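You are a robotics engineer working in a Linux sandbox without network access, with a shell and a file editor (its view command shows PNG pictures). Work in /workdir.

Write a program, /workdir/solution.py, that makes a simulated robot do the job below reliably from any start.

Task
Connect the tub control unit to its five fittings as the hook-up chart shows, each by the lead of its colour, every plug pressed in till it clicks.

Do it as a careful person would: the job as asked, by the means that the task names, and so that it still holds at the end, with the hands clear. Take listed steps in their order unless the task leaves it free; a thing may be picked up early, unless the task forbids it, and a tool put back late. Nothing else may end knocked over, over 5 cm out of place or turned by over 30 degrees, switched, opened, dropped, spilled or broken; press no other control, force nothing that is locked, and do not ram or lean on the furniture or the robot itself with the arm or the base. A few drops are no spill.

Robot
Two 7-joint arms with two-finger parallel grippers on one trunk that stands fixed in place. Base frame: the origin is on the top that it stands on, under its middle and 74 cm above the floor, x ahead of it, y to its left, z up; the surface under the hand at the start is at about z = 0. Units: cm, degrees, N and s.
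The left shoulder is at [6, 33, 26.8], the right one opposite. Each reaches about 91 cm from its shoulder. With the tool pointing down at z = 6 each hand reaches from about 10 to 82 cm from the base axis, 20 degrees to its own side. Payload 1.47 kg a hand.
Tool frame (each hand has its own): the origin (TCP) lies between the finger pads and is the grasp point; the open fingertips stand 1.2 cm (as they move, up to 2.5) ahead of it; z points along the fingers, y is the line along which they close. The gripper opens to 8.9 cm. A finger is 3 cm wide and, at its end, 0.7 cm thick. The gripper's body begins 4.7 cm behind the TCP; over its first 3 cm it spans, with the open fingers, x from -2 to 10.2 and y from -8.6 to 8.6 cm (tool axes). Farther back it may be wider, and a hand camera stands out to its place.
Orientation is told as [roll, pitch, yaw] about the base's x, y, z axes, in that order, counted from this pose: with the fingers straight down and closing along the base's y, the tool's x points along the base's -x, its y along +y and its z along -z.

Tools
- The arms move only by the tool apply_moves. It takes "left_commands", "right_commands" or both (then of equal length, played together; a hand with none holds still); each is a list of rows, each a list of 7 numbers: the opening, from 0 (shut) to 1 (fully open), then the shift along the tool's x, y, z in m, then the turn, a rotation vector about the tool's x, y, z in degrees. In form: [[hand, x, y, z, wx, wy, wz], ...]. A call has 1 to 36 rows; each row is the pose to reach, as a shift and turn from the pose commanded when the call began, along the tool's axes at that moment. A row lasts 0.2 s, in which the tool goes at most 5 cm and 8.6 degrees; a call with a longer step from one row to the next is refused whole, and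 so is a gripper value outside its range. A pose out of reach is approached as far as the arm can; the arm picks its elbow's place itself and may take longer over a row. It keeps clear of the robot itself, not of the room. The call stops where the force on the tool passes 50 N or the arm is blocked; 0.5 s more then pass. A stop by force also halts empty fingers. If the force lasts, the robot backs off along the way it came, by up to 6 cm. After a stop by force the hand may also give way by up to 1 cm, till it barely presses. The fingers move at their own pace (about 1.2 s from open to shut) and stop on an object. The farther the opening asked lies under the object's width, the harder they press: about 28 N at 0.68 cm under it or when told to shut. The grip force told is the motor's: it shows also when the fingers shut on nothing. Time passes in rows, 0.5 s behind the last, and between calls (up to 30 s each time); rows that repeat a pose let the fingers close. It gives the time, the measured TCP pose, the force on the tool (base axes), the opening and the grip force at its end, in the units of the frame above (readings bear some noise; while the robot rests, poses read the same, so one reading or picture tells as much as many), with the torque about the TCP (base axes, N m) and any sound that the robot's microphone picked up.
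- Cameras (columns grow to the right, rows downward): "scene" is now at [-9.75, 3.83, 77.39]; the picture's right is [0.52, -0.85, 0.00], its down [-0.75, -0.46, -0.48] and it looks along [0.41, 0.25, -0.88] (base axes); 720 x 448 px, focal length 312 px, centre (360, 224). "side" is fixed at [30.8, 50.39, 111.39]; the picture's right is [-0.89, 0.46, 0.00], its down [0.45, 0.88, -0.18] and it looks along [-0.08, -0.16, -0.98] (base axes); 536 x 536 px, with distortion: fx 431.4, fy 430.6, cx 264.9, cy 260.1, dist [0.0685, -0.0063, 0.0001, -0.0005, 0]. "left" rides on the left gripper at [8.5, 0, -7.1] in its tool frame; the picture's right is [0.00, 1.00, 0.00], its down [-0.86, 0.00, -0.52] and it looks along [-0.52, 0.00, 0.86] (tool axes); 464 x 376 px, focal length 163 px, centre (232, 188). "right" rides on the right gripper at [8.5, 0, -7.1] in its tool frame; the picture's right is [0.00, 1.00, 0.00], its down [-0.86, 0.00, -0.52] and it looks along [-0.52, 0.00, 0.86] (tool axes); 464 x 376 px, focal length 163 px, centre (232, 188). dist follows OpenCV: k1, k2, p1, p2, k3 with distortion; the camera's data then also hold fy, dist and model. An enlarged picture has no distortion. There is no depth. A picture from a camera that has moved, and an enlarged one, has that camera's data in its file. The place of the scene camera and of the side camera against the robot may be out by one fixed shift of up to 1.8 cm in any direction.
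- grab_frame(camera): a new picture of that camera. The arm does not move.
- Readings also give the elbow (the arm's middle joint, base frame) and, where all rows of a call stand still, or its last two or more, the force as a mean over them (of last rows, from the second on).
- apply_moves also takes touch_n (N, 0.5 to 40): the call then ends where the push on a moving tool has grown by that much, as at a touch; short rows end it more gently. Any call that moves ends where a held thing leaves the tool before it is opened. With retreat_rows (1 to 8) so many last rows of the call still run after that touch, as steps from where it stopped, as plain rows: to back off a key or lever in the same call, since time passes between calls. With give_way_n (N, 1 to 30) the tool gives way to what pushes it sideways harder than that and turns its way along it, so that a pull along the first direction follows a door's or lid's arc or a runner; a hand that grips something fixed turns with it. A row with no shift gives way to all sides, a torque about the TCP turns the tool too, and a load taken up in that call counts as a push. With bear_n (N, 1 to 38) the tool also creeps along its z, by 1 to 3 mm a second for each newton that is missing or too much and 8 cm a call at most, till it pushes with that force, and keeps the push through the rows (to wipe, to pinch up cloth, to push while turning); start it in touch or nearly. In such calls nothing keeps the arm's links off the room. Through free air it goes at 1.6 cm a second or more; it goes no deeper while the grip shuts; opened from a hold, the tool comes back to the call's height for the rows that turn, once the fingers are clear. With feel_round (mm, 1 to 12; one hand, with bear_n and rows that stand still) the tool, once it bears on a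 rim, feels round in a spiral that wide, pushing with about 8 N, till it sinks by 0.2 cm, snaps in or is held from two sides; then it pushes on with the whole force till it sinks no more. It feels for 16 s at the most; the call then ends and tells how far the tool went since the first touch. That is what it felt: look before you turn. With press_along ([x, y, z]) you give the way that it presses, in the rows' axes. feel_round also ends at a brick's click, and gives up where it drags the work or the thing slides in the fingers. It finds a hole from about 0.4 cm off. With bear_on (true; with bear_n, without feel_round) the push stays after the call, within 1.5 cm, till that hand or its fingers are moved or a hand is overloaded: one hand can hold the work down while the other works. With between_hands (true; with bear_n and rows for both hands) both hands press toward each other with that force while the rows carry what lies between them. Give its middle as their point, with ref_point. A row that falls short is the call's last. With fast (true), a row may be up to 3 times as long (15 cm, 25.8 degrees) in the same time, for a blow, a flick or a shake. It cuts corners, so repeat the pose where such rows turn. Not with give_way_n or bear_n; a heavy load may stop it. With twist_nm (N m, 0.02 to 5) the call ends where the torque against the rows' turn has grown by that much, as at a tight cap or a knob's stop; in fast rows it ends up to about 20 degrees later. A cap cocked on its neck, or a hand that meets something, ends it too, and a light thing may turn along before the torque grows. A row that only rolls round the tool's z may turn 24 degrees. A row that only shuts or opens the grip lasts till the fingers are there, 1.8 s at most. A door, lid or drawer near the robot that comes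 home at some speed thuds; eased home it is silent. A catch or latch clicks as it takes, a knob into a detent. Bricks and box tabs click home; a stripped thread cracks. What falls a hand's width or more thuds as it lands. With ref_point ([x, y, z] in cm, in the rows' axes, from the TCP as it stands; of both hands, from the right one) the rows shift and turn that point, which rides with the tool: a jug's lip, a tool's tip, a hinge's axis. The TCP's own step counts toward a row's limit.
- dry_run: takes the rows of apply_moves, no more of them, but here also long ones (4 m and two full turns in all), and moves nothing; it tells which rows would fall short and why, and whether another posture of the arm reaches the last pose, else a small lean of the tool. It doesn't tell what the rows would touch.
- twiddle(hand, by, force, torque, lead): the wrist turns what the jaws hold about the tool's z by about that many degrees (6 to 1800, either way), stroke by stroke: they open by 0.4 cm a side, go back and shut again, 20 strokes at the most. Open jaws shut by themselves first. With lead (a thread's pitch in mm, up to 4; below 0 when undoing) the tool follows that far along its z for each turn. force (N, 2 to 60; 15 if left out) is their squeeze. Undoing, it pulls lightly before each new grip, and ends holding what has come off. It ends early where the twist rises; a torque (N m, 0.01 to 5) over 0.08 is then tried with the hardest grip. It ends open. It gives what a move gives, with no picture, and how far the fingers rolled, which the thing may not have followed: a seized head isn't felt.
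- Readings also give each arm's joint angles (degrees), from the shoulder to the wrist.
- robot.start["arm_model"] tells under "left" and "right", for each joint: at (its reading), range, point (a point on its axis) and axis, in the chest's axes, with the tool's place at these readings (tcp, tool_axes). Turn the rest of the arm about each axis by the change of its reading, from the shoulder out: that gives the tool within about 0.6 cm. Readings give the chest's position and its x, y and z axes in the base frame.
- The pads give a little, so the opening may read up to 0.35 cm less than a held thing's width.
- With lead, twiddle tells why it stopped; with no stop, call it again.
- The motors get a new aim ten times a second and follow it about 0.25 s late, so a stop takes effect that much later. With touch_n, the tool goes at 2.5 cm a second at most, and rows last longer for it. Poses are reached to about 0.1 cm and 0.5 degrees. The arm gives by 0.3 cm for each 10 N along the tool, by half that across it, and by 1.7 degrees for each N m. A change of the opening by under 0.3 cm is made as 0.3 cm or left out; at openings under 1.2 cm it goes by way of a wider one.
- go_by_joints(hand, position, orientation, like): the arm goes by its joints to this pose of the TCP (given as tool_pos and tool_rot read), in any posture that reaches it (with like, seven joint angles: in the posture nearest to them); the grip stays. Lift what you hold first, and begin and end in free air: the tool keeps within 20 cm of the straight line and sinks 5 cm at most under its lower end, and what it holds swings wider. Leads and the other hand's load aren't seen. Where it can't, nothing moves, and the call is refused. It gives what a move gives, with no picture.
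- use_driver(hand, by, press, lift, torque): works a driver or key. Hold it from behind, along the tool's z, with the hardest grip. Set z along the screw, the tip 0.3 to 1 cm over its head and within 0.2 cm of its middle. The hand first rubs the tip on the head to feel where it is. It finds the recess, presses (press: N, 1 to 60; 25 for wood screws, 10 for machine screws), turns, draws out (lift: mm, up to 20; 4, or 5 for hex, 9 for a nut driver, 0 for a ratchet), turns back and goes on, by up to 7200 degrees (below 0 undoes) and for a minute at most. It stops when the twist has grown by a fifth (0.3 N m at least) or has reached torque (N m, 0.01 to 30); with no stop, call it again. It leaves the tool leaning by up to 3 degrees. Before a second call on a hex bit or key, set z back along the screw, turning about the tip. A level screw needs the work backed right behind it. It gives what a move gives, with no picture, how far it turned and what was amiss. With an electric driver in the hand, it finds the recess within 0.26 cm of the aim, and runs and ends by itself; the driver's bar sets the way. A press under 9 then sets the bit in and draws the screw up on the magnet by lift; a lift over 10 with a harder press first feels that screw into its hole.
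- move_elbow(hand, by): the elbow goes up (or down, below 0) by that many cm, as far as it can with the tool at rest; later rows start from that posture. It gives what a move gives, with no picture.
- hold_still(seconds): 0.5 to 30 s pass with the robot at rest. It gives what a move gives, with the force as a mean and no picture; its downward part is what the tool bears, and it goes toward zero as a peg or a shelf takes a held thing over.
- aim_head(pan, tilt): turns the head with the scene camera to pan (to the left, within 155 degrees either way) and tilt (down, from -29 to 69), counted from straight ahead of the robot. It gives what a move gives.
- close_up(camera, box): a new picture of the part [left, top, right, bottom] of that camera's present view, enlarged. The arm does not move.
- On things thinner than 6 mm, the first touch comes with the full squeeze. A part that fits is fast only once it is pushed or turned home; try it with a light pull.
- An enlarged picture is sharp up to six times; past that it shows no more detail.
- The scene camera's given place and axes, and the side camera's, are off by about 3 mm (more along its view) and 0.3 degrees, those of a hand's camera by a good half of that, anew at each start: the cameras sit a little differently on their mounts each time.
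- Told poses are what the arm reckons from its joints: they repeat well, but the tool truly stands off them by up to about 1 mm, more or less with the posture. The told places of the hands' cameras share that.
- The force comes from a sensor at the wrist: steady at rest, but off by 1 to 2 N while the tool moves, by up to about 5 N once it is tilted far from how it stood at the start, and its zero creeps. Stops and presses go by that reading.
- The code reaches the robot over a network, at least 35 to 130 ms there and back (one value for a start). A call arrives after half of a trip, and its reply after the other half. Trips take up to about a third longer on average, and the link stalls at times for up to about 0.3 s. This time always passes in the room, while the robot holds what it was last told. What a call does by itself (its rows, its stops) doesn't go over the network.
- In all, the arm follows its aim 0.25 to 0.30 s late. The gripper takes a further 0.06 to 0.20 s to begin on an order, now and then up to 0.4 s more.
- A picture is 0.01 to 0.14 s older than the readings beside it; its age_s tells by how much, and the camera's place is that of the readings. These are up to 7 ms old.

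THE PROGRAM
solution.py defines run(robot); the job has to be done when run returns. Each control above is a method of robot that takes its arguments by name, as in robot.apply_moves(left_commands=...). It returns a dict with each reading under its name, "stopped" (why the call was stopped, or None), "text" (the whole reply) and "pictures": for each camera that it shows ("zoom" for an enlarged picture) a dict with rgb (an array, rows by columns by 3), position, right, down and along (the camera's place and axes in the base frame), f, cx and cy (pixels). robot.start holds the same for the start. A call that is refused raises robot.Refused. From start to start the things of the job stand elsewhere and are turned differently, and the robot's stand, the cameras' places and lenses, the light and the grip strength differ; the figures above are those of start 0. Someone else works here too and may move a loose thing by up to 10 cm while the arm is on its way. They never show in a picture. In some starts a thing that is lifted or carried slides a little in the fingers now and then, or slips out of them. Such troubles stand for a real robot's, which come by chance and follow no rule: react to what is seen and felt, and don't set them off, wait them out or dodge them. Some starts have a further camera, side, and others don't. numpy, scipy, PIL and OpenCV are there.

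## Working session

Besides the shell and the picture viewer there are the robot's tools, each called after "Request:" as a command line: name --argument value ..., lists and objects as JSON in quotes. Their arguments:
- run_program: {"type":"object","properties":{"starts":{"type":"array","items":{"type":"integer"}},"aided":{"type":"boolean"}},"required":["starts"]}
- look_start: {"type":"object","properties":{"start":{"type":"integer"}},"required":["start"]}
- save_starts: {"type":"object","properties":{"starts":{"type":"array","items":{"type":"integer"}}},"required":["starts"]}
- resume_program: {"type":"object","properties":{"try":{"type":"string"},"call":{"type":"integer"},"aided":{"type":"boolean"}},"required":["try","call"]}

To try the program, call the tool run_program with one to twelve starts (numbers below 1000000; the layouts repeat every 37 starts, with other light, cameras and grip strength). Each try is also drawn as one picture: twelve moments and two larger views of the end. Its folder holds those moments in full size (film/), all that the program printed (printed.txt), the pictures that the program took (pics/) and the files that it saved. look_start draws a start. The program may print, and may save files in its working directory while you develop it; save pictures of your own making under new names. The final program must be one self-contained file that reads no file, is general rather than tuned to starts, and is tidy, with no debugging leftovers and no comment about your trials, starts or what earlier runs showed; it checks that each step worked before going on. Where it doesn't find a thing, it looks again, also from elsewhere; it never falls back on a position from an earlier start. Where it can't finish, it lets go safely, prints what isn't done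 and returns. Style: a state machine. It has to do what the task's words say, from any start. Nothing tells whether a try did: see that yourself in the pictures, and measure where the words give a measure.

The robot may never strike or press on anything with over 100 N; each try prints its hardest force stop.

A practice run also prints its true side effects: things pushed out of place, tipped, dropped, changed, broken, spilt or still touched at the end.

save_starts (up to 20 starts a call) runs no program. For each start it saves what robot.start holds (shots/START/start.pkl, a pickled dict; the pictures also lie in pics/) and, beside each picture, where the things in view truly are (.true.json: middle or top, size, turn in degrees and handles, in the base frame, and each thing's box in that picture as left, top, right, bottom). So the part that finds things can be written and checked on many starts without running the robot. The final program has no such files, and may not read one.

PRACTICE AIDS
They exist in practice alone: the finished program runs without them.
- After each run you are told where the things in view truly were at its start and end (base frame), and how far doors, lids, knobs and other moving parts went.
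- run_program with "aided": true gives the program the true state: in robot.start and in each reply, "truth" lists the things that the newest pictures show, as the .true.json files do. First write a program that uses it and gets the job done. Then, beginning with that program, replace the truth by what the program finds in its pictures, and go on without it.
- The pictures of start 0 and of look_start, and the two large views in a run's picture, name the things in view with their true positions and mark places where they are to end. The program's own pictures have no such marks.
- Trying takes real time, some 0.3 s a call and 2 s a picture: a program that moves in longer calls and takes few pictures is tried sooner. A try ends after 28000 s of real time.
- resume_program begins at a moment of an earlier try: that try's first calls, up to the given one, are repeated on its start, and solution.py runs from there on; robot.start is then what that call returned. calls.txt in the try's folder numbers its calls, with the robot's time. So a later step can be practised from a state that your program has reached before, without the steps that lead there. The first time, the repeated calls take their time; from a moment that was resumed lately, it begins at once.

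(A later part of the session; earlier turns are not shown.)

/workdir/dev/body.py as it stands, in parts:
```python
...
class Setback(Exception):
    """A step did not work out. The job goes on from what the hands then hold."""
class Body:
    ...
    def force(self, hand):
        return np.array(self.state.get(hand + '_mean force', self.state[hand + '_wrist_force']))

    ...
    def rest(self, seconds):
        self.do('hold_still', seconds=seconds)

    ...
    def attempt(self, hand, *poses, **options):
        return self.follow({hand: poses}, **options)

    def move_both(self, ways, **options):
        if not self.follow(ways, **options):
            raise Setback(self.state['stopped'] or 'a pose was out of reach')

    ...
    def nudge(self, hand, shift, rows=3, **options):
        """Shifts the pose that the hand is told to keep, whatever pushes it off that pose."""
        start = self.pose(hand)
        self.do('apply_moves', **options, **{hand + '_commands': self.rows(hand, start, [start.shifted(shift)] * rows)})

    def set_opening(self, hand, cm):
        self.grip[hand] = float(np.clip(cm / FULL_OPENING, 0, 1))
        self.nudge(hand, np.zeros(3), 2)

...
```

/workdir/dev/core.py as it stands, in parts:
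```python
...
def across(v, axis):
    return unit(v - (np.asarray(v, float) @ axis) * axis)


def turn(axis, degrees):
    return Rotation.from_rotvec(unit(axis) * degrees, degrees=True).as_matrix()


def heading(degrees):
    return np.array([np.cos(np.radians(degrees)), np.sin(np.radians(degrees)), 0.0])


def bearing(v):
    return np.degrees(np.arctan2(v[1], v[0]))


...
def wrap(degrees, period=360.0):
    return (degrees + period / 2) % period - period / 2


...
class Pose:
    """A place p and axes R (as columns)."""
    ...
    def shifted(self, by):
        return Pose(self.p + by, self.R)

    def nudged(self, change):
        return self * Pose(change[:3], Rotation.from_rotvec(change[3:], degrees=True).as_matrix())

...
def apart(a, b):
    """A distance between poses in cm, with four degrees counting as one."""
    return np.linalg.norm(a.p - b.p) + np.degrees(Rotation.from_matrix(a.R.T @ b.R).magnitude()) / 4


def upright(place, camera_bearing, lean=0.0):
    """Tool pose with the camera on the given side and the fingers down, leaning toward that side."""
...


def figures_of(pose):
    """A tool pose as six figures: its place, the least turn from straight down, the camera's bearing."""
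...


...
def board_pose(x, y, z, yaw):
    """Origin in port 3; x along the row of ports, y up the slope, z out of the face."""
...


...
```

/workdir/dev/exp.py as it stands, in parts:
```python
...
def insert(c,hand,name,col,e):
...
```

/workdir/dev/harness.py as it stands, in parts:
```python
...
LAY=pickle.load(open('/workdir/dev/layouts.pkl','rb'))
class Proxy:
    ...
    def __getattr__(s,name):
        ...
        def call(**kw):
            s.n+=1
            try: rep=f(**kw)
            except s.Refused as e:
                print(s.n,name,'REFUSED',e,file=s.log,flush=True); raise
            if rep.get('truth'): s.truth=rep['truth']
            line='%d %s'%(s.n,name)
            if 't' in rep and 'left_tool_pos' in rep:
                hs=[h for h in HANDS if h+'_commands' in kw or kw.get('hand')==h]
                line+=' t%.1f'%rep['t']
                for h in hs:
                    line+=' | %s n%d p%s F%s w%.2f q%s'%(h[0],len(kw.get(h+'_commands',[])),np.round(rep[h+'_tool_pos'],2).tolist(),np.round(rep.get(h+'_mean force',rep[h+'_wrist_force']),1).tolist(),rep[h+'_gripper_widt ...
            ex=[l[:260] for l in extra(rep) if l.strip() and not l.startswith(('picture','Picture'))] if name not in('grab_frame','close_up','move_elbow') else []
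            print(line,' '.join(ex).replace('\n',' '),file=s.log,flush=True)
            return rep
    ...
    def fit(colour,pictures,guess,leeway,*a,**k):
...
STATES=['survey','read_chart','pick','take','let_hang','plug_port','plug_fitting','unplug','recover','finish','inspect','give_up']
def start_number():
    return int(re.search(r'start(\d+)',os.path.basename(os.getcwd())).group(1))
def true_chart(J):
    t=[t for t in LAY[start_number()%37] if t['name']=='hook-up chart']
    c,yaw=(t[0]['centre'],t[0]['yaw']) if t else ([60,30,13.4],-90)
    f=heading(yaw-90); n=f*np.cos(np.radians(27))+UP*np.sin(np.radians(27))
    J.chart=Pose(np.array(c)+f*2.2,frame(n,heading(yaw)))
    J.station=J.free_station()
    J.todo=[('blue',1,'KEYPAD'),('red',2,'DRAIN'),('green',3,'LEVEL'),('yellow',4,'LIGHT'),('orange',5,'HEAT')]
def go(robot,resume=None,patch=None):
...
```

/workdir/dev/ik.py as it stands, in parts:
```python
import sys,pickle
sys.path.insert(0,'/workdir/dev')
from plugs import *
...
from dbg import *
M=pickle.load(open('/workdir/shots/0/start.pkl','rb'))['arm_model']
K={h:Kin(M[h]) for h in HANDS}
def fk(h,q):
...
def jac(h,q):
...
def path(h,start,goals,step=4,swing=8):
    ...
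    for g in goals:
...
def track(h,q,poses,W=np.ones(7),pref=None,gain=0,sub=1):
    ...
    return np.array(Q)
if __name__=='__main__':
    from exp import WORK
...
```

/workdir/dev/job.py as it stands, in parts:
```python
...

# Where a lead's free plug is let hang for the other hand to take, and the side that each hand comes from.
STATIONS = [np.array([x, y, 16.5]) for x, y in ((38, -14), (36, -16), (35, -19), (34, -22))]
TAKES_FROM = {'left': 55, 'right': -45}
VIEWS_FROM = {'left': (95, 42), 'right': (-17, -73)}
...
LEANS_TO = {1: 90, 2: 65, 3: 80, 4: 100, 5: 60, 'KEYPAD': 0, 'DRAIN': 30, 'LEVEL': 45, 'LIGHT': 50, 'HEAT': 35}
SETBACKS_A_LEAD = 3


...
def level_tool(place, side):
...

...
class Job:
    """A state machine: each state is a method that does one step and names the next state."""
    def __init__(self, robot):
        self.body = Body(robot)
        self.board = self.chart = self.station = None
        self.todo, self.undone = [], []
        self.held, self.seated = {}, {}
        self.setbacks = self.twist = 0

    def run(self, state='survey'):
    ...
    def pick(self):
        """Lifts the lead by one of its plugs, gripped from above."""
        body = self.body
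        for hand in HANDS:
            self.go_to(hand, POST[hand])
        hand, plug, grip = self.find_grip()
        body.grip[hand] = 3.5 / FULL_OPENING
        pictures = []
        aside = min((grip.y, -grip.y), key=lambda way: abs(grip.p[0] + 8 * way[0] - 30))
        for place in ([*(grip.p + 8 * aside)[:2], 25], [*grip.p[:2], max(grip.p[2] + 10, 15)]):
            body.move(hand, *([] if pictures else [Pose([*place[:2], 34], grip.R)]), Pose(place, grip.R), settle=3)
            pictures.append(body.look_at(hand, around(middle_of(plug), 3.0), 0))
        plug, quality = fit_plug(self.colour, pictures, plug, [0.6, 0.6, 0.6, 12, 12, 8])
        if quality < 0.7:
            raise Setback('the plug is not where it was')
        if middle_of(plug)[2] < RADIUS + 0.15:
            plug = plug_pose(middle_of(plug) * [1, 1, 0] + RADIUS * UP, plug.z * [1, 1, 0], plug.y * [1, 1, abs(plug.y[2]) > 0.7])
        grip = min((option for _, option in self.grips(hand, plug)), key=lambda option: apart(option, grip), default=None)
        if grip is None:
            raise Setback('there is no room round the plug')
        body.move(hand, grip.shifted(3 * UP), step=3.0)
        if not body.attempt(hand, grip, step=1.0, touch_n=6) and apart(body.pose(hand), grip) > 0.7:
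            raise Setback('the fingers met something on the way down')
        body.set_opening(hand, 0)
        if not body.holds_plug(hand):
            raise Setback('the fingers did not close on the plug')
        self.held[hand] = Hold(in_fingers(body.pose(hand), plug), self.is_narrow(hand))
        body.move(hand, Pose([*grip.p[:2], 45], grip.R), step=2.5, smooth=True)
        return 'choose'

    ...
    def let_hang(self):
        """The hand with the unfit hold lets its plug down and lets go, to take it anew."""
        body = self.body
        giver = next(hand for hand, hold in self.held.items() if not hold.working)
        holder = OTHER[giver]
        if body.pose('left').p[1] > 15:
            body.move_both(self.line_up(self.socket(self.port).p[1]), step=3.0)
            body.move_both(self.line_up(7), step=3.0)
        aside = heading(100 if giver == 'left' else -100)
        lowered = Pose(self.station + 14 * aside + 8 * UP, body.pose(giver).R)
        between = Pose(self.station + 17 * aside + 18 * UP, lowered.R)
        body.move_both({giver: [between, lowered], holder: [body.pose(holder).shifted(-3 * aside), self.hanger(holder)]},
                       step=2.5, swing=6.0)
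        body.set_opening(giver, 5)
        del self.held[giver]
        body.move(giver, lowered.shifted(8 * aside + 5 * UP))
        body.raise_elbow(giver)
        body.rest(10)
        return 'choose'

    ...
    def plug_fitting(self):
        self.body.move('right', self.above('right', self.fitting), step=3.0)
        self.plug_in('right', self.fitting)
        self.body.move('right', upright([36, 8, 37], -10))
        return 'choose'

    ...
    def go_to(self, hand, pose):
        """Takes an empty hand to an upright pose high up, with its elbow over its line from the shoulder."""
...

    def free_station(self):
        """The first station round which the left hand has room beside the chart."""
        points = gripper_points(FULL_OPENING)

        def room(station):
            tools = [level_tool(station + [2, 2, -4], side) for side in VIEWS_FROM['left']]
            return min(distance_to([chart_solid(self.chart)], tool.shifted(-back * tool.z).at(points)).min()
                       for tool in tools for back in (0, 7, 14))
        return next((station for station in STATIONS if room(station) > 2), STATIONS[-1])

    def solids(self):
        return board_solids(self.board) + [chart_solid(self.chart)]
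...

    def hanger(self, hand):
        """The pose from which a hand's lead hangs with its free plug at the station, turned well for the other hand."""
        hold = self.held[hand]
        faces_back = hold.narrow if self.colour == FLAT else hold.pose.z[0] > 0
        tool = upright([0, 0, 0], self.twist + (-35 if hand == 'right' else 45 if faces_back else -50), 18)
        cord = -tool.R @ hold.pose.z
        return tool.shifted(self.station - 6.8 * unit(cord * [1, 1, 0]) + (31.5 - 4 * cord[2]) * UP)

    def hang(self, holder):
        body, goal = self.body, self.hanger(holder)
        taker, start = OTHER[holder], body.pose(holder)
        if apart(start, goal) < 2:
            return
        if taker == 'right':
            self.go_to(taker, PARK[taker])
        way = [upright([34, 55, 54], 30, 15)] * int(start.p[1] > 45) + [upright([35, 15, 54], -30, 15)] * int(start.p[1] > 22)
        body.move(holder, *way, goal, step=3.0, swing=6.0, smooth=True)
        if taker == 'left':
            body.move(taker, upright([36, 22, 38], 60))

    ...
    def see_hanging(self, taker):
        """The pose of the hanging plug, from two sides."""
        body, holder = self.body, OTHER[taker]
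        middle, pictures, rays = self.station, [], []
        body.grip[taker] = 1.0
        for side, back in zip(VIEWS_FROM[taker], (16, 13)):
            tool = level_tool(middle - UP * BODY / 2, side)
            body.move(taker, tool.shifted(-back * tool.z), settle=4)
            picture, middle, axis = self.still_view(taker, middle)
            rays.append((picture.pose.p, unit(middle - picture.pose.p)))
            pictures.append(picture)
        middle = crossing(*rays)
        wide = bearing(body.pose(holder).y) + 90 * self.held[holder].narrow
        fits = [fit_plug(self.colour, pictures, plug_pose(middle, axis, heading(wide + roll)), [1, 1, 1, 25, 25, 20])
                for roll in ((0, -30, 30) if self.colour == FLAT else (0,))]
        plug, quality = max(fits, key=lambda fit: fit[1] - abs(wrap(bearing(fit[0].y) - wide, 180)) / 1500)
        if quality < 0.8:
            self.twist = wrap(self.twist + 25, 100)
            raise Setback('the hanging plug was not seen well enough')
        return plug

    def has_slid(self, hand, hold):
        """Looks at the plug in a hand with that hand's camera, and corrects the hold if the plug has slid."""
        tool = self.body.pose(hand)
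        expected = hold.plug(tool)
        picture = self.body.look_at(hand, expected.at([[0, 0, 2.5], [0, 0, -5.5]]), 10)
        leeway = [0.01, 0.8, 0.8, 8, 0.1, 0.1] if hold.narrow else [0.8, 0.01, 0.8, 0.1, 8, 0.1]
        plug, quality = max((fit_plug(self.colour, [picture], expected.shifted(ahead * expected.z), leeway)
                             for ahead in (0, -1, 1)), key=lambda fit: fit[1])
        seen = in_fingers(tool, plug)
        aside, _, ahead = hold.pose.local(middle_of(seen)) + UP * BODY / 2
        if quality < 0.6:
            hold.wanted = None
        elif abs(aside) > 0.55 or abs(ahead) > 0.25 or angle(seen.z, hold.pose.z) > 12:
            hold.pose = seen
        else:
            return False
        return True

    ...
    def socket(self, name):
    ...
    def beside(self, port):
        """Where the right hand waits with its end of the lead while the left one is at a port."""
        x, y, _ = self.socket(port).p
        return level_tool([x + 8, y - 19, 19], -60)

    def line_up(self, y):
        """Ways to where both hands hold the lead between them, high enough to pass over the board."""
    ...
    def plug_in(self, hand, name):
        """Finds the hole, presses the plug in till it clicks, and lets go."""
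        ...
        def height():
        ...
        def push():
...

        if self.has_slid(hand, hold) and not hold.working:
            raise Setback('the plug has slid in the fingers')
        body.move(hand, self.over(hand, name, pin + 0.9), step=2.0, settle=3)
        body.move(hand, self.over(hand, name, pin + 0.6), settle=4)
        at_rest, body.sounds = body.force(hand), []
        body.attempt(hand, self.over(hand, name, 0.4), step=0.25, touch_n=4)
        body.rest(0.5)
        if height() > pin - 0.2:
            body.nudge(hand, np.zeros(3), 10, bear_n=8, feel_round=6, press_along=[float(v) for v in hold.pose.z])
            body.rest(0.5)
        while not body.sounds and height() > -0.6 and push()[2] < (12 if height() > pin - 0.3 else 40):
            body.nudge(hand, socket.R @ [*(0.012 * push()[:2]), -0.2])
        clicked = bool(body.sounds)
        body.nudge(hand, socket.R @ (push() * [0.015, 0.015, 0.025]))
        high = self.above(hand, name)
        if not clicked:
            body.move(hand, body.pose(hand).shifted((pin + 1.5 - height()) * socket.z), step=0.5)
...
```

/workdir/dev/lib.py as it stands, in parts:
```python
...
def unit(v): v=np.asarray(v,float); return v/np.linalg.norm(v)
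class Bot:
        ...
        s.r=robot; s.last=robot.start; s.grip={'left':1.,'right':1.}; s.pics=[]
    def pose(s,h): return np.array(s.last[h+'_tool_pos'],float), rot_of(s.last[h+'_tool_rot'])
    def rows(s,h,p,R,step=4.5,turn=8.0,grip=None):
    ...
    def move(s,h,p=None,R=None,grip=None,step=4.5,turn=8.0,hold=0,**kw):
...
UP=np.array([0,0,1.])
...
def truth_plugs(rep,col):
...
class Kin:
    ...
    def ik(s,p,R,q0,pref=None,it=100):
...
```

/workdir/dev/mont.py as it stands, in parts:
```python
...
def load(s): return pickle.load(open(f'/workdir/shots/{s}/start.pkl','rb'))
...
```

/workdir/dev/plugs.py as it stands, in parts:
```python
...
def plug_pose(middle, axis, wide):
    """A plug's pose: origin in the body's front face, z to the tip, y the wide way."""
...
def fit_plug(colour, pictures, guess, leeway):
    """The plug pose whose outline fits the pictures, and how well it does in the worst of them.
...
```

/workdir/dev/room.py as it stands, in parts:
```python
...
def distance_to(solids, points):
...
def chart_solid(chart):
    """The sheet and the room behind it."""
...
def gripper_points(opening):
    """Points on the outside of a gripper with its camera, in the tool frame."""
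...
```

```bash
cd /workdir; cp dev/job.py old/job_027.py; python3 - <<'EOF'
import re
s=open('dev/job.py').read()
def rep(a,b,n=1):
    global s
    assert s.count(a)>=1,a
    if n==1: assert s.count(a)==1,a
    s=s.replace(a,b)
rep('''# Where a lead's free plug is let hang for the other hand to take, and the side that each hand comes from.
STATIONS = [np.array([x, y, 16.5]) for x, y in ((38, -14), (36, -16), (35, -19), (34, -22))]
''','''# Where a lead's free plug is let hang for each hand to take, and the side that this hand comes from.
STATIONS = {'left': np.array([[38, -14, 16.5], [36, -16, 16.5], [35, -19, 16.5], [34, -22, 16.5]]),
            'right': np.array([[35, -7, 13.5], [33, -9, 12.5], [30, -11, 12]])}
''')
rep('''SETBACKS_A_LEAD = 3
''','''# In this order no cord's loop stands where the right hand needs room.
ORDER = ('DRAIN', 'KEYPAD', 'LEVEL', 'HEAT', 'LIGHT')
SETBACKS_A_LEAD = 6
''')
rep('''        self.board = self.chart = self.station = None
        self.todo, self.undone = [], []
        self.held, self.seated = {}, {}
''','''        self.board = self.chart = None
        self.todo, self.undone = [], []
        self.held, self.seated = {}, {}
''')
rep('''        body, giver = ''' if False else '''        if body.pose('left').p[1] > 15:
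            body.move_both(self.line_up(self.socket(self.port).p[1]), step=3.0)
            body.move_both(self.line_up(7), step=3.0)
        aside = heading(100 if giver == 'left' else -100)
        lowered = Pose(self.station + 14 * aside + 8 * UP, body.pose(giver).R)
        between = Pose(self.station + 17 * aside + 18 * UP, lowered.R)
        body.move_both({giver: [between, lowered], holder: [body.pose(holder).shifted(-3 * aside), self.hanger(holder)]},
                       step=2.5, swing=6.0)
''','''        if body.pose('left').p[1] > 15:
            body.move_both(self.line_up(self.socket(self.port).p[1]), step=3.0)
            body.move_both(self.line_up(7), step=3.0)
        aside = heading(100 if giver == 'left' else -100)
        lowered = Pose(self.station(giver) + 14 * aside + 8 * UP, body.pose(giver).R)
        middle = (self.station('left') + self.station('right')) / 2 + 14 * UP
        body.move_both({giver: [Pose(middle + 10 * aside + 3 * UP, lowered.R), lowered],
                        holder: [Pose(middle - 10 * aside - 3 * UP, body.pose(holder).R), self.hanger(holder)]},
                       step=2.5, swing=6.0)
''')
rep('''        self.body.move('right', self.above('right', self.fitting), step=3.0)
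        self.plug_in('right', self.fitting)
        self.body.move('right', upright([36, 8, 37], -10))
''','''        """The right hand plugs its end in, coming over the top of the other cords."""
        body, above = self.body, self.above('right', self.fitting)
        start = body.pose('right')
        if apart(start, above) > 10:
            body.move('right', *(Pose([*(start.p + share * (above.p - start.p))[:2], 25], pose.R)
                                 for share, pose in ((0.3, start), (0.8, above))), step=3.0)
        body.move('right', above, step=3.0)
        self.plug_in('right', self.fitting)
        body.move('right', upright([36, 8, 37], -10))
''')
rep('''    def free_station(self):
        """The first station round which the left hand has room beside the chart."""
        points = gripper_points(FULL_OPENING)

        def room(station):
            tools = [level_tool(station + [2, 2, -4], side) for side in VIEWS_FROM['left']]
            return min(distance_to([chart_solid(self.chart)], tool.shifted(-back * tool.z).at(points)).min()
                       for tool in tools for back in (0, 7, 14))
        return next((station for station in STATIONS if room(station) > 2), STATIONS[-1])

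''','')
rep('''    def hanger(self, hand):''','''    def station(self, taker):
        """The first of a hand's stations round which it has room beside the chart."""
        points = gripper_points(FULL_OPENING)

        def room(station):
            tools = [level_tool(station + [2, 2, -4], side) for side in VIEWS_FROM[taker]]
            return min(distance_to([chart_solid(self.chart)], tool.shifted(-back * tool.z).at(points)).min()
                       for tool in tools for back in (0, 7, 14))
        return next((station for station in STATIONS[taker] if room(station) > 2), STATIONS[taker][-1])

    def hanger(self, hand):''')
rep('''tool.shifted(self.station - 6.8''','''tool.shifted(self.station(OTHER[hand]) - 6.8''')
rep('''[upright([35, 15, 54], -30, 15)] * int(start.p[1] > 22)''','''[upright([35, 8, 54], -30, 15)] * int(start.p[1] > 15)''')
rep('''            body.move(taker, upright([36, 22, 38], 60))''','''            self.go_to(taker, upright([30, 12, 38], 70))''')
rep('''middle, pictures, rays = self.station, [], []''','''middle, pictures, rays = self.station(taker), [], []''')
rep('''        plug, quality = max((fit_plug(self.colour, [picture], expected.shifted(ahead * expected.z), leeway)
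                             for ahead in (0, -1, 1)), key=lambda fit: fit[1])
''','''        fits = [fit_plug(self.colour, [picture], expected.shifted(ahead * expected.z), leeway) for ahead in (0, -1, 1)]
        plug, quality = max(fits, key=lambda fit: fit[1] - apart(fit[0], expected) / 60)
''')
a=s.index("        if height() > pin - 0.2:\n            body.nudge")
s=s[:a]+'''        for rim, patience in ((pin - 0.2, 14), (pin - 0.35, 22)):
            if height() > rim and not body.sounds:
                body.nudge(hand, np.zeros(3), 10, bear_n=8, feel_round=6, press_along=[float(v) for v in hold.pose.z])
                body.rest(0.5)
            while not body.sounds and height() > -0.6 and push()[2] < (patience if height() > pin - 0.35 else 40):
                stride = 0.35 if 1.0 < height() < pin - 0.35 else 0.2
                body.nudge(hand, socket.R @ [*np.clip(0.022 * push()[:2], -0.15, 0.15), -stride])
        clicked = bool(body.sounds)
        for _ in range(4):
            if push()[2] > 5:
                body.nudge(hand, socket.R @ (push() * [0.015, 0.015, 0.025]))
        high = self.above(hand, name)
        if not clicked:
            body.attempt(hand, body.pose(hand).shifted((pin + 1.5 - height()) * socket.z), step=0.5)
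            body.move(hand, high, step=2.0)
            raise Setback('the plug did not click')
        self.seated[name] = (body.pose(hand), hold)
        body.set_opening(hand, 2.8)
        del self.held[hand]
        tool = body.pose(hand)
        side = across(-tool.z, socket.z)
        self.draw_back(hand, tool.shifted(1.0 * socket.z + 2 * side), tool.shifted(3.5 * socket.z + 4.5 * side),
                       Pose([*(tool.p + 3.5 * socket.z + 5.5 * side)[:2], 30], high.R))

    def draw_back(self, hand, *way):
        """Draws a hand back gently from among the cords. If one catches on camera or fingers, it slips out of the loop."""
        body = self.body
        for _ in range(5):
            body.attempt(hand, *way, step=1.5, touch_n=6)
            if not body.state['stopped']:
                return
            tool, pull = body.pose(hand), body.force(hand)
            slack = tool.shifted(2 * unit(pull * [1, 1, 0]))
            out = -tool.x if abs(pull @ tool.z) > abs(pull @ tool.x) else -tool.z
            body.attempt(hand, slack, slack.shifted(7 * out), step=1.5, touch_n=10)
            way = [Pose([*body.pose(hand).p[:2], way[-1].p[2]], way[-1].R)]
        raise Setback('a cord has caught on the hand')
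'''
open('dev/job.py','w').write(s)
h=open('dev/harness.py').read()
h=h.replace("    J.station=J.free_station()\n","").replace("J.todo=[('blue',1,'KEYPAD'),('red',2,'DRAIN'),('green',3,'LEVEL'),('yellow',4,'LIGHT'),('orange',5,'HEAT')]","J.todo=sorted([('blue',1,'KEYPAD'),('red',2,'DRAIN'),('green',3,'LEVEL'),('yellow',4,'LIGHT'),('orange',5,'HEAT')],key=lambda r:ORDER.index(r[2]))").replace("def true_chart(J):\n    t=[t for t in LAY[start_number()%37]","def true_chart(J,n=None):\n    t=[t for t in LAY[(start_number() if n is None else n)%37]")
open('dev/harness.py','w').write(h)
EOF
cat > dev/mock.py <<'EOF'
"""Kinematic mock of the robot: checks reach, joint limits and cord span of the job's paths."""
import sys,types,pickle
sys.path.insert(0,'/workdir/dev')
import job
from harness import *
from ik import K,fk,jac,track
from lib import truth_plugs
class Refused(Exception): pass
class Mock:
    Refused=Refused
    def __init__(s):
        s.start=pickle.load(open('/workdir/shots/0/start.pkl','rb'))
        s.q={h:np.array(s.start[h+'_joint angles'],float) for h in HANDS}; s.cmd={h:fk(h,s.q[h]) for h in HANDS}
        s.w={h:8.88 for h in HANDS}; s.t=0; s.J=None; s.verbose=True; s.flags=[]
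    def reply(s,text=''):
        r=dict(t=s.t,stopped=None,text=text)
        for h in HANDS:
            T=fk(h,s.q[h]); r[h+'_tool_pos']=T.p; r[h+'_tool_rot']=Rotation.from_matrix(T.R@TOOL_DOWN.T).as_euler('xyz',degrees=True)
            r[h+'_joint angles']=s.q[h]; r[h+'_wrist_force']=np.zeros(3); r[h+'_gripper_width']=s.w[h]
        return r
    def apply_moves(s,**kw):
        line=''; P={}
        for h in HANDS:
            rows=kw.get(h+'_commands')
            if not rows: continue
            P[h]=[s.cmd[h].nudged(np.r_[np.array(r[1:4])*100,r[4:]]) for r in rows]
            Q=track(h,s.q[h],P[h]); rng=K[h].rng; m=np.minimum(Q-rng[:,0],rng[:,1]-Q); m[:,3]=np.minimum(Q[:,3]-28,184-Q[:,3])
            step=np.abs(np.diff(np.r_[s.q[h][None],Q],axis=0)).max()
            s.q[h]=Q[-1]; s.cmd[h]=P[h][-1]; s.w[h]=rows[-1][0]*8.88 if rows[-1][0] else s.width(h)
            i=np.unravel_index(m.argmin(),m.shape)
            line+=' | %s %s q%s'%(h[0],P[h][-1].p.round().astype(int),Q[-1].round().astype(int))
            if m.min()<4: line+=' LIMIT j%d %.0f'%(i[1]+1,Q[i]); s.flags.append('%s j%d %.0f'%(h,i[1]+1,Q[i]))
            if step>30: line+=' STEP %.0f'%step
            n=len(rows)
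        s.t+=0.2*n+0.6
        J=s.J; ends=[]
        for h,hold in J.held.items(): ends.append([(T*hold.pose).at([0,0,-BODY-BOOT-2]) for T in P.get(h,[s.cmd[h]]*n)])
        if J.todo and J.port in J.seated and len(ends)==1 and 'right' in J.held: ends.append([J.socket(J.port).at([0,0,BODY+BOOT+2])]*n)
        if len(ends)==2: line+=' span %.0f'%np.linalg.norm(np.subtract(*ends),axis=1).max()
        if len(P)==2: line+=' tcps %.0f'%min(np.linalg.norm(a.p-b.p) for a,b in zip(*P.values()))
        pts=gripper_points(3)
        room=min(distance_to([chart_solid(J.chart)],T.at(pts)).min() for h in P for T in P[h])
        if room<2: line+=' CHART %.1f'%room; s.flags.append('chart %.1f'%room)
        if s.verbose and n>3: print('   ',line)
        return s.reply('heard: snap' if 'bear_n' not in kw and n==3 and J.held else '')
    def width(s,h): return 1.7 if s.J.colour=='blue' and (h=='right' or s.wide) else 1.5
    def hold_still(s,seconds): s.t+=seconds; return s.reply()
    def dry_run(s,**kw): return s.reply()
    def go_by_joints(s,hand,position,orientation,like):
        R=Rotation.from_euler('xyz',orientation,degrees=True).as_matrix()@TOOL_DOWN
        s.q[hand],e=K[hand].ik(np.array(position),R,like); s.cmd[hand]=Pose(position,R); s.t+=2
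        if s.verbose: print('     joints',hand[0],np.round(position),s.q[hand].round(),'%.1f'%e)
        return s.reply()
    def move_elbow(s,hand,by):
        q=s.q[hand]
        for _ in range(60):
            a,B,J,P=jac(hand,q); n=np.linalg.svd(J)[2][-1]*2
            z=[jac(hand,q+k*n)[3][3][2] for k in (-1,0,1)]; k=np.argmax(z)-1
            if k==0: break
            q=track(hand,q+k*n,[s.cmd[hand]])[-1]
        s.q[hand]=q; return s.reply()
def make(n,wide=False,verbose=True):
    R=Mock(); R.wide=wide; R.verbose=verbose; J=Job(R); R.J=J; J.board=board_pose(20.55,30,5.4,0); true_chart(J,n); b=J.body
    pic=lambda hand,*a:types.SimpleNamespace(pose=Pose(b.pose(hand).at(LENS),np.eye(3)))
    b.look=b.look_at=pic
    job.fit_plug=lambda c,p,g,l:(g,0.95)
    J.still_view=lambda taker,middle:(pic(taker),middle,-UP)
    J.lying_plugs=lambda picture:[(0.9,plug_pose(F-p*1.5,p,np.cross(UP,p))) for F,p in truth_plugs({'truth':LAY[n]},J.colour)]
    J.clutter=lambda *a:0
    J.refine=lambda hand,plug,grip:plug
    for name in STATES:
        if hasattr(J,name):
            def g(f=getattr(J,name),name=name):
                if verbose: print(name,J.todo[0][0] if J.todo else '',round(R.t))
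                R.flags.append(name); return f()
            setattr(J,name,g)
    return R,J
if __name__=='__main__':
    R,J=make(int(sys.argv[1])); J.todo=[t for t in J.todo if t[0][0] in sys.argv[2]]; J.run('choose')
EOF
python3 dev/mock.py 4 rg | cut -c1-170
```

```text
pick red 0
     joints l [32. 62. 36.] [-48. -17.  -0. 113.  -0.  84.  42.] 0.0
     joints r [32.  2. 36.] [ 53.  -8.   0. 104.   0.  84. -37.] 0.0
     | l [41 60 25] q[-43  -5   5 119   1  66  42]
     | l [49 59 15] q[-40  11   9 116  -2  52  50]
     | l [49 59  6] q[-39  21   8 121  -5  39  52]
     | l [49 59  3] q[-39  25   7 121  -5  35  53]
     | l [49 59 45] q[-39  12  10  65  -2 103  50]
take red 19
     joints r [ 38. -35.  36.] [ -4. -30.  -0. 123.  -0.  87.  16.] 0.0
     | l [34 40 54] q[-34 -33   9  96   8 103 -12]
     | l [31 -2 44] q[-11 -36  43 108  30  82 -20]
     | r [ 45 -10  28] q[  7  23  13  83  19 107  38]
     | r [ 38 -16  25] q[  0 -19   5 138  42  76  62]
     | r [ 38 -10  15] q[  6   5  11 127  35  72  43]
     | r [35 -7 15] q[  9   2  13 132  39  69  45]
let_hang red 44
     | l [33 -5 25] q[-14 -32  63 132  38  50 -22] | r [ 41 -23  46] q[  0 -29  18 108  -6  88  51] span 26 tcps 20
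     | l [31  3 29] q[ -4 -44  42 138  37  63 -29]
take red 62
     | l [33 -3 30] q[ 42 -24   6 138  21  43  58]
     | l [34 -8 31] q[ 38 -17  11 134  45  37 114]
     | l [ 42 -13  28] q[33 24  6 83 37 83 72]
     | l [ 38 -15  18] q[ 38  20   7 107  46  56  72]
     | l [ 35 -19  18] q[ 41  21   9 105  46  53  75]
plug_port red 77
     | l [35  5 29] q[ 26   6   2 102  26 102  41] | r [ 36 -14  29] q[  1 -14   6 126  36  90  55] span 24 tcps 17
     | l [35 33 29] q[  7  -4 -12 112   6 111  11] | r [36 13 29] q[ 23   9  20 105  40  67  82] span 19 tcps 20
     | l [19 34 16] q[  7 -45   7 165  -7  86 -11] | r [29 15 22] q[ 45   3   8 122  51  49  80] span 23 tcps 20
     | l [19 34 10] q[  9 -58   9 179  -6  74  -6] span 25
     | l [19 34 10] q[  9 -57   9 179  -6  73  -6] span 26
     | l [19 34  9] q[  8 -53   9 180  -6  68  -6] span 26
     | l [23 32 30] q[  7 -39   8 138  -6 108 -12] span 26
     | l [30 58 38] q[-22 -26 -18 116  -8  89  22] span 26
     joints l [ 0. 76. 36.] [-98.  -8.   0. 104.  -0.  84.  -8.] 0.0
plug_fitting red 105
     | r [28 40 25] q[ 65  40   5  68  24  44 112] span 25
     | r [28 46 20] q[ 69  63   4  36  20  52 118] span 20
     | r [28 46 15] q[ 74  59  -2  53  15  36 116] span 18
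     | r [28 46 15] q[ 74  60  -2  52  15  35 116] span 16
     | r [29 46 14] q[ 73  61  -1  52  15  35 115] span 16
     | r [30 41 30] q[ 65  47   4  49  22  57 116]
     | r [36  8 37] q[54  7 -1 85  0 88 64]
pick green 125
     joints l [32. 62. 36.] [-48. -17.  -0. 113.  -0.  84.  42.] 0.0
     joints r [32.  2. 36.] [ 53.  -8.   0. 104.   0.  84. -37.] 0.0
     | r [25  0 25] q[ 53 -18   6 132   2  66  -5]
     | r [18  3 15] q[ 58 -10  14 142   3  49   6]
     | r [18  3  6] q[ 57   3  14 146  -1  31  10]
     | r [18  3  3] q[ 58   8  14 147  -5  25  12]
     | r [18  3 45] q[ 57 -14  12  94   3  99   6]
take green 145
     | r [ 41 -23  49] q[ 28 -24   0 100 -16  95  60]
     joints l [30. 12. 38.] [ 41. -30.  -0. 120.  -0.  90. 111.] 0.0
     | l [34 -8 31] q[ 50 -17   0 134  40  35 117]
     | l [ 42 -13  28] q[43 24 -8 83 42 85 70]
     | l [ 38 -15  18] q[ 49  20  -6 106  50  59  70]
     | l [ 35 -19  18] q[ 52  21  -4 105  51  56  73]
let_hang green 165
     | l [40 -2 43] q[ 55   7   0  77 -18  99  98] | r [ 33 -21  21] q[ 31 -42   5 157 -16  59  77] span 31 tcps 20
     | r [ 31 -29  27] q[ 28 -57  -3 157 -19  72  65]
take green 183
     | r [ 45 -10  28] q[ 30  23 -16  82  27 110  32]
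     | r [ 38 -16  25] q[ 29 -21 -21 139  35  70  68]
     | r [ 38 -10  15] q[ 36   6 -20 127  38  74  41]
     | r [35 -7 15] q[ 39   2 -18 131  40  70  44]
plug_port green 195
     | l [35  5 29] q[ 37   6 -10 102  27 102  40] | r [ 36 -14  29] q[ 33 -15 -22 126  31  86  60] span 24 tcps 17
     | l [35 28 29] q[ 10  -4  -9 113  10 110  16] | r [36  9 29] q[ 20   3  18 110  42  70  77] span 19 tcps 20
     | l [18 30 18] q[  9 -44   5 161   2  91   2] | r [29 10 22] q[ 37  -3  12 129  51  52  77] span 23 tcps 20
     | l [18 30 12] q[ 11 -59   8 175   4  79   4] span 25
     | l [18 30 12] q[ 11 -58   8 176   4  78   4] span 25
     | l [19 30  9] q[ 10 -49   8 177   4  67   4] span 26
     | l [23 29 30] q[  7 -36   5 136   1 108   1] span 26
     | l [30 58 38] q[-19 -26 -20 115  -9  90  23] span 26
     joints l [ 0. 76. 36.] [-98.  -8.   0. 104.  -0.  84.  -8.] 0.0
plug_fitting green 224
     | r [28 19 25] q[ 42   7  16 112  35  51  80] span 26
     | r [28 21 22] q[ 43  12  17 111  35  46  80] span 20
     | r [28 21 17] q[ 48  13  17 120  27  27  81] span 17
     | r [28 21 16] q[ 48  13  17 120  27  27  81] span 15
     | r [29 21 14] q[ 47  17  18 120  29  24  77] span 14
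     | r [31 17 30] q[ 39   5  14 106  33  60  81]
     | r [36  8 37] q[41  7 14 85 -2 88 65]
finish  244
     joints l [32. 62. 36.] [-48. -17.  -0. 113.  -0.  84.  42.] 0.0
     joints r [32.  2. 36.] [ 53.  -8.   0. 104.   0.  84. -37.] 0.0
```

```bash
cd /workdir; cat > dev/ed.py <<'EOF'
class Ed:
    def __init__(s,p): s.p='/workdir/dev/'+p; s.s=open(s.p).read()
    def rep(s,a,b):
        assert s.s.count(a)==1,(s.s.count(a),a); s.s=s.s.replace(a,b); return s
    def between(s,a,b,new):
        i=s.s.index(a); j=s.s.index(b,i) if b else len(s.s); s.s=s.s[:i]+new+s.s[j:]; return s
    def save(s): open(s.p,'w').write(s.s)
EOF
cd dev; python3 - <<'EOF'
from ed import Ed
e=Ed('job.py')
e.rep('''        lowered = Pose(self.station(giver) + 14 * aside + 8 * UP, body.pose(giver).R)
''','''        cord = -(body.pose(giver) * self.held[giver].pose).z
        astray = wrap(bearing(-aside) - bearing(cord)) * (cord[2] < 0.8)
        lowered = Pose(self.station(giver) + 13 * aside + 9 * UP,
                       turn(UP, astray - np.clip(astray, -45, 45)) @ body.pose(giver).R)
''')
e.rep("[x + 8, y - 19, 19]","[x + 8, y - 18, 17]").rep("[:2], 25], pose.R)\n","[:2], 23.5], pose.R)\n")
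e.save()
e=Ed('mock.py')
e.rep("line+=' span %.0f'%np.linalg.norm(np.subtract(*ends),axis=1).max()","sp=np.linalg.norm(np.subtract(*ends),axis=1); line+=' span %.0f end %.0f'%(sp.max(),sp[-1]); s.flags+=['span %.0f'%sp.max()]*int(sp.max()>27)")
e.rep("if __name__=='__main__':\n","""if __name__=='__main__' and sys.argv[1]=='all':
    for n in range(*map(int,sys.argv[2:])):
        R,J=make(n,n%2,False); J.run('choose'); out=[]; k=-1
        for f in R.flags:
            if f in STATES: st=f; k+=f=='pick'
            else: out.append('%s/%s:%s'%('rbgoy'[min(k,4)],st,f))
        print(n,[J.station(h)[1] for h in HANDS],out)
elif __name__=='__main__':
""")
e.save()
EOF
cd ..; python3 dev/mock.py 4 bgoy | grep -E "span|^[a-z]|LIMIT|CHART|STEP" | cut -c1-150 | awk '/^[a-z]/ || !(/^ +\| l [^|]*span/)' ; time python3 dev/mock.py all 0 12
```

```text
pick blue 0
take blue 19
let_hang blue 47
     | l [33 -5 34] q[-13 -31  57 117  22  67  15] | r [ 37 -20  24] q[ -1  -5   2 125  30  94  38] span 24 end 15 tcps 18
     | l [33 -6 26] q[-10 -26  62 129  24  48   4] | r [ 41 -23  46] q[  0 -28  18 108  -6  88  51] span 24 end 24 tcps 19
take blue 68
plug_port blue 82
     | l [35  5 29] q[ 35   6  -7 102  27 102  41] | r [ 36 -14  29] q[  1 -14   6 126  36  90  55] span 24 end 19 tcps 17
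     | l [35 37 29] q[  5  -3 -15 111   3 112   5] | r [36 17 29] q[27 15 22 98 38 64 87] span 19 end 19 tcps 20
     | l [19 39 16] q[ -9 -41  -5 162  -8  86  -9] | r [29 20 20] q[ 51  13   6 114  51  45  82] span 21 end 21 tcps 20
plug_fitting blue 109
     | r [28 34 24] q[ 77  23  -4 105  32   7 129] span 23 end 19
     | r [28 37 20] q[ 78  32  -3  98  32   6 130] span 17 end 15
     | r [28 37 15] q[ 87  39 -11 101  28  -8 131] span 14 end 11
     | r [28 37 15] q[ 86  39 -11 101  28  -9 131] span 11 end 11
     | r [29 37 13] q[ 83  41  -8 100  27 -10 130] span 11 end 11
pick green 130
take green 150
let_hang green 171
     | l [40 -2 43] q[ 55   7   0  77 -18  99  98] | r [ 33 -20  22] q[ 27 -35  10 150 -13  66  96] span 29 end 29 tcps 20
take green 188
plug_port green 201
     | l [35  5 29] q[ 37   6 -10 102  27 102  40] | r [ 36 -14  29] q[ 37 -16 -26 126  30  85  61] span 24 end 19 tcps 17
     | l [35 28 29] q[ 10  -4  -9 113  10 110  16] | r [36  9 29] q[ 21   3  17 110  42  70  77] span 19 end 19 tcps 20
     | l [18 30 18] q[  9 -44   5 161   2  91   2] | r [29 11 20] q[ 39   0  12 129  53  49  75] span 21 end 21 tcps 20
plug_fitting green 230
     | r [28 19 23] q[ 44   8  15 113  36  49  79] span 24 end 21
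     | r [28 21 17] q[ 50  13  16 120  28  28  81] span 17 end 15
     | r [28 21 16] q[ 50  13  16 120  28  27  80] span 15 end 15
     | r [29 21 14] q[ 49  17  16 120  30  24  77] span 14 end 14
pick orange 250
take orange 270
let_hang orange 294
     | l [40 -2 43] q[ 55   7   0  77 -18  99  98] | r [ 33 -20  22] q[ 24 -35  13 150 -12  65  95] span 27 end 27 tcps 20
take orange 311
plug_port orange 324
     | l [35  5 29] q[ 37   6 -10 102  27 102  40] | r [ 36 -14  29] q[ 37 -16 -26 126  30  85  61] span 24 end 19 tcps 17
     | l [35 19 29] q[ 15  -3  -4 112  17 107  26] | r [36  0 29] q[ 16  -6  11 119  42  77  69] span 19 end 19 tcps 20
     | l [18 21 18] q[ 30 -30  12 153   5  87   9] | r [29  3 20] q[ 33 -11   7 140  52  56  68] span 21 end 21 tcps 20
plug_fitting orange 353
     | r [28 11 24] q[ 38  -8  15 132  45  44  76] span 24 end 20
     | r [28 13 17] q[ 43  -1  21 138  47  20  70] span 17 end 14
     | r [28 13 16] q[ 43   0  21 138  47  19  70] span 14 end 14
     | r [29 13 14] q[ 42   5  21 137  52  16  62] span 14 end 13
pick yellow 373
take yellow 393
let_hang yellow 420
     | l [33 -6 26] q[ -7 -24  58 130  27  48 -14] | r [ 41 -23  46] q[  0 -29  18 108  -6  88  51] span 25 end 25 tcps 19
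take yellow 437
plug_port yellow 452
     | l [35  5 29] q[ 26   6   2 102  26 102  41] | r [ 36 -14  29] q[  1 -14   6 126  36  90  55] span 24 end 19 tcps 17
     | l [35 24 29] q[ 15  -4  -9 113  14 109  21] | r [36  4 29] q[ 18  -2  15 115  43  74  73] span 19 end 19 tcps 20
     | l [19 26 16] q[  9 -42   2 163  12  84  16] | r [29  7 20] q[ 42  -5   4 135  52  52  72] span 22 end 22 tcps 20
plug_fitting yellow 479
     | r [29 24 24] q[51 19 10 98 32 54 81] span 23 end 18
     | r [29 28 20] q[54 28 11 91 30 51 83] span 17 end 16
     | r [29 28 15] q[ 60  28   8 100  23  35  84] span 14 end 11
     | r [29 28 15] q[ 60  28   8 100  23  34  83] span 11 end 11
     | r [29 28 14] q[59 30  8 99 23 34 82] span 11 end 11
finish  497
0 [np.float64(-14.0), np.float64(-7.0)] ['g/let_hang:span 29', 'g/let_hang:span 29', 'o/let_hang:span 29', 'o/let_hang:span 29']
1 [np.float64(-22.0), np.float64(-9.0)] ['g/let_hang:span 29', 'g/let_hang:span 29', 'o/let_hang:span 29', 'o/let_hang:span 29']
2 [np.float64(-16.0), np.float64(-7.0)] ['g/let_hang:span 28', 'g/let_hang:span 28', 'o/let_hang:span 29', 'o/let_hang:span 29']
3 [np.float64(-14.0), np.float64(-7.0)] ['g/let_hang:span 29', 'g/let_hang:span 29', 'o/let_hang:span 28', 'o/let_hang:span 28']
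4 [np.float64(-19.0), np.float64(-7.0)] ['g/let_hang:span 29', 'g/let_hang:span 29']
5 [np.float64(-14.0), np.float64(-7.0)] ['g/let_hang:span 29', 'g/let_hang:span 29', 'o/pick:chart 1.9', 'o/pick:chart 1.9', 'o/pick:chart 1.9', 'o/let_hang:span 29', 'o/let_hang:span 29']
6 [np.float64(-16.0), np.float64(-7.0)] ['g/let_hang:span 29', 'g/let_hang:span 29', 'o/let_hang:span 28', 'o/let_hang:span 28']
7 [np.float64(-14.0), np.float64(-7.0)] ['g/let_hang:span 29', 'g/let_hang:span 29', 'o/let_hang:span 29', 'o/let_hang:span 29']
8 [np.float64(-14.0), np.float64(-7.0)] ['g/let_hang:span 29', 'g/let_hang:span 29', 'o/let_hang:span 28', 'o/let_hang:span 28']
9 [np.float64(-19.0), np.float64(-7.0)] ['r/pick:chart 1.5', 'r/pick:chart 1.5', 'r/pick:chart 1.5', 'r/pick:left j4 8', 'r/pick:chart 1.5', 'r/take:left j4 -49', 'r/take:left j4 -69', 'r/let_hang:left j4 -86', 'r/let_hang:left j4 -86', 'r/let_hang:left j4 -92', 'r/take:left j4 -89', 'r/take:left j4 -89', 'r/take:left j4 -85', 'r/take:left j4 -63', 'r/take:left j4 -62', 'r/take:left j4 -61', 'r/plug_port:left j4 -62', 'r/plug_port:left j4 -67', 'r/plug_port:left j4 -119', 'r/plug_port:left j4 -133', 'r/plug_port:left j4 -133', 'r/plug_port:left j4 -134', 'r/plug_port:left j4 -134', 'r/plug_port:left j4 -134', 'r/plug_port:left j4 -132', 'r/plug_port:left j4 -92', 'g/let_hang:span 29', 'g/let_hang:span 29', 'o/let_hang:span 28', 'o/let_hang:span 28']
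Setback in "pick": the fingers met something on the way down
Setback in "pick": the fingers met something on the way down
Setback in "pick": the fingers met something on the way down
Setback in "pick": the fingers met something on the way down
Setback in "pick": the fingers met something on the way down
Setback in "pick": the fingers met something on the way down
Setback in "pick": the fingers met something on the way down
10 [np.float64(-14.0), np.float64(-7.0)] ['g/let_hang:span 29', 'g/let_hang:span 29', 'y/pick:left j4 181', 'y/pick:left j2 -141', 'y/pick:left j3 -3885', 'y/recover:left j3 -3853', 'y/pick:left j4 181', 'y/pick:left j2 -141', 'y/pick:left j3 1313', 'y/recover:left j3 1663', 'y/pick:left j4 181', 'y/pick:left j2 -141', 'y/pick:left j3 1313', 'y/recover:left j3 1663', 'y/pick:left j4 181', 'y/pick:left j2 -141', 'y/pick:left j3 1313', 'y/recover:left j3 1663', 'y/pick:left j4 181', 'y/pick:left j2 -141', 'y/pick:left j3 1313', 'y/recover:left j3 1663', 'y/pick:left j4 181', 'y/pick:left j2 -141', 'y/pick:left j3 1313', 'y/recover:left j3 1663', 'y/pick:left j4 181', 'y/pick:left j2 -141', 'y/pick:left j3 1313']
11 [np.float64(-14.0), np.float64(-7.0)] ['g/let_hang:span 29', 'g/let_hang:span 29', 'o/let_hang:span 29', 'o/let_hang:span 29']
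real	0m59.243s
user	0m59.319s
sys	0m0.056s
```

```bash
cd /workdir/dev; python3 - <<'EOF'
from ed import Ed
e=Ed('job.py')
e.rep("13 * aside + 9 * UP","12 * aside + 11 * UP")
e.rep('''        body.move(hand, Pose([*grip.p[:2], 45], grip.R), step=2.5, smooth=True)
''','''        out = (grip.p - SHOULDER[hand]) * [1, 1, 0]
        top = SHOULDER[hand] * [1, 1, 0] + unit(out) * np.clip(np.linalg.norm(out), 28, 46) + 45 * UP
        body.move(hand, Pose([*grip.p[:2], 28], grip.R), upright(top, figures_of(grip)[5]), step=2.5, smooth=True)
''')
e.save()
e=Ed('mock.py')
e.rep("    def dry_run(s,**kw): return s.reply()\n","""    def dry_run(s,**kw):
        (k,rows),=kw.items(); h=k.split('_')[0]
        from ik import path
        Q=track(h,s.q[h],path(h,s.cmd[h],[s.cmd[h].nudged(np.r_[np.array(r[1:4])*100,r[4:]]) for r in rows])); rng=K[h].rng
        return s.reply('fall short' if np.minimum(Q-rng[:,0],rng[:,1]-Q).min()<0 or Q[:,3].min()<22 else '')
""")
e.rep("print(n,[J.station(h)[1] for h in HANDS],out)","print(n,[int(J.station(h)[1]) for h in HANDS],list(dict.fromkeys(out))[:8])")
e.save()
EOF
cd ..; (python3 dev/mock.py all 0 18 > /tmp/a.txt &  python3 dev/mock.py all 18 37 > /tmp/b.txt; wait); cat /tmp/a.txt /tmp/b.txt | uniq | cut -c1-200
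```

```text
0 [-14, -7] []
1 [-22, -9] []
2 [-16, -7] []
3 [-14, -7] []
4 [-19, -7] []
5 [-14, -7] ['o/pick:chart 1.9']
6 [-16, -7] []
7 [-14, -7] []
8 [-14, -7] []
9 [-19, -7] ['r/pick:chart 1.5']
10 [-14, -7] []
11 [-14, -7] []
12 [-14, -7] []
13 [-14, -7] []
14 [-14, -7] []
15 [-14, -7] []
16 [-14, -7] []
17 [-14, -7] []
18 [-14, -7] ['o/pick:chart 1.8', 'o/pick:chart 1.1']
19 [-14, -7] []
20 [-14, -7] []
21 [-14, -7] ['r/pick:chart 2.0']
22 [-14, -7] ['y/pick:left j4 180', 'y/pick:left j4 181']
23 [-14, -7] []
24 [-14, -7] []
25 [-16, -7] []
26 [-14, -7] []
Setback in "pick": no red plug was found within reach
27 [-14, -7] []
28 [-14, -7] []
29 [-14, -7] []
30 [-14, -7] []
31 [-14, -7] []
32 [-14, -7] []
33 [-14, -7] ['b/pick:chart 1.4']
34 [-22, -9] []
35 [-14, -7] []
36 [-14, -7] []
```

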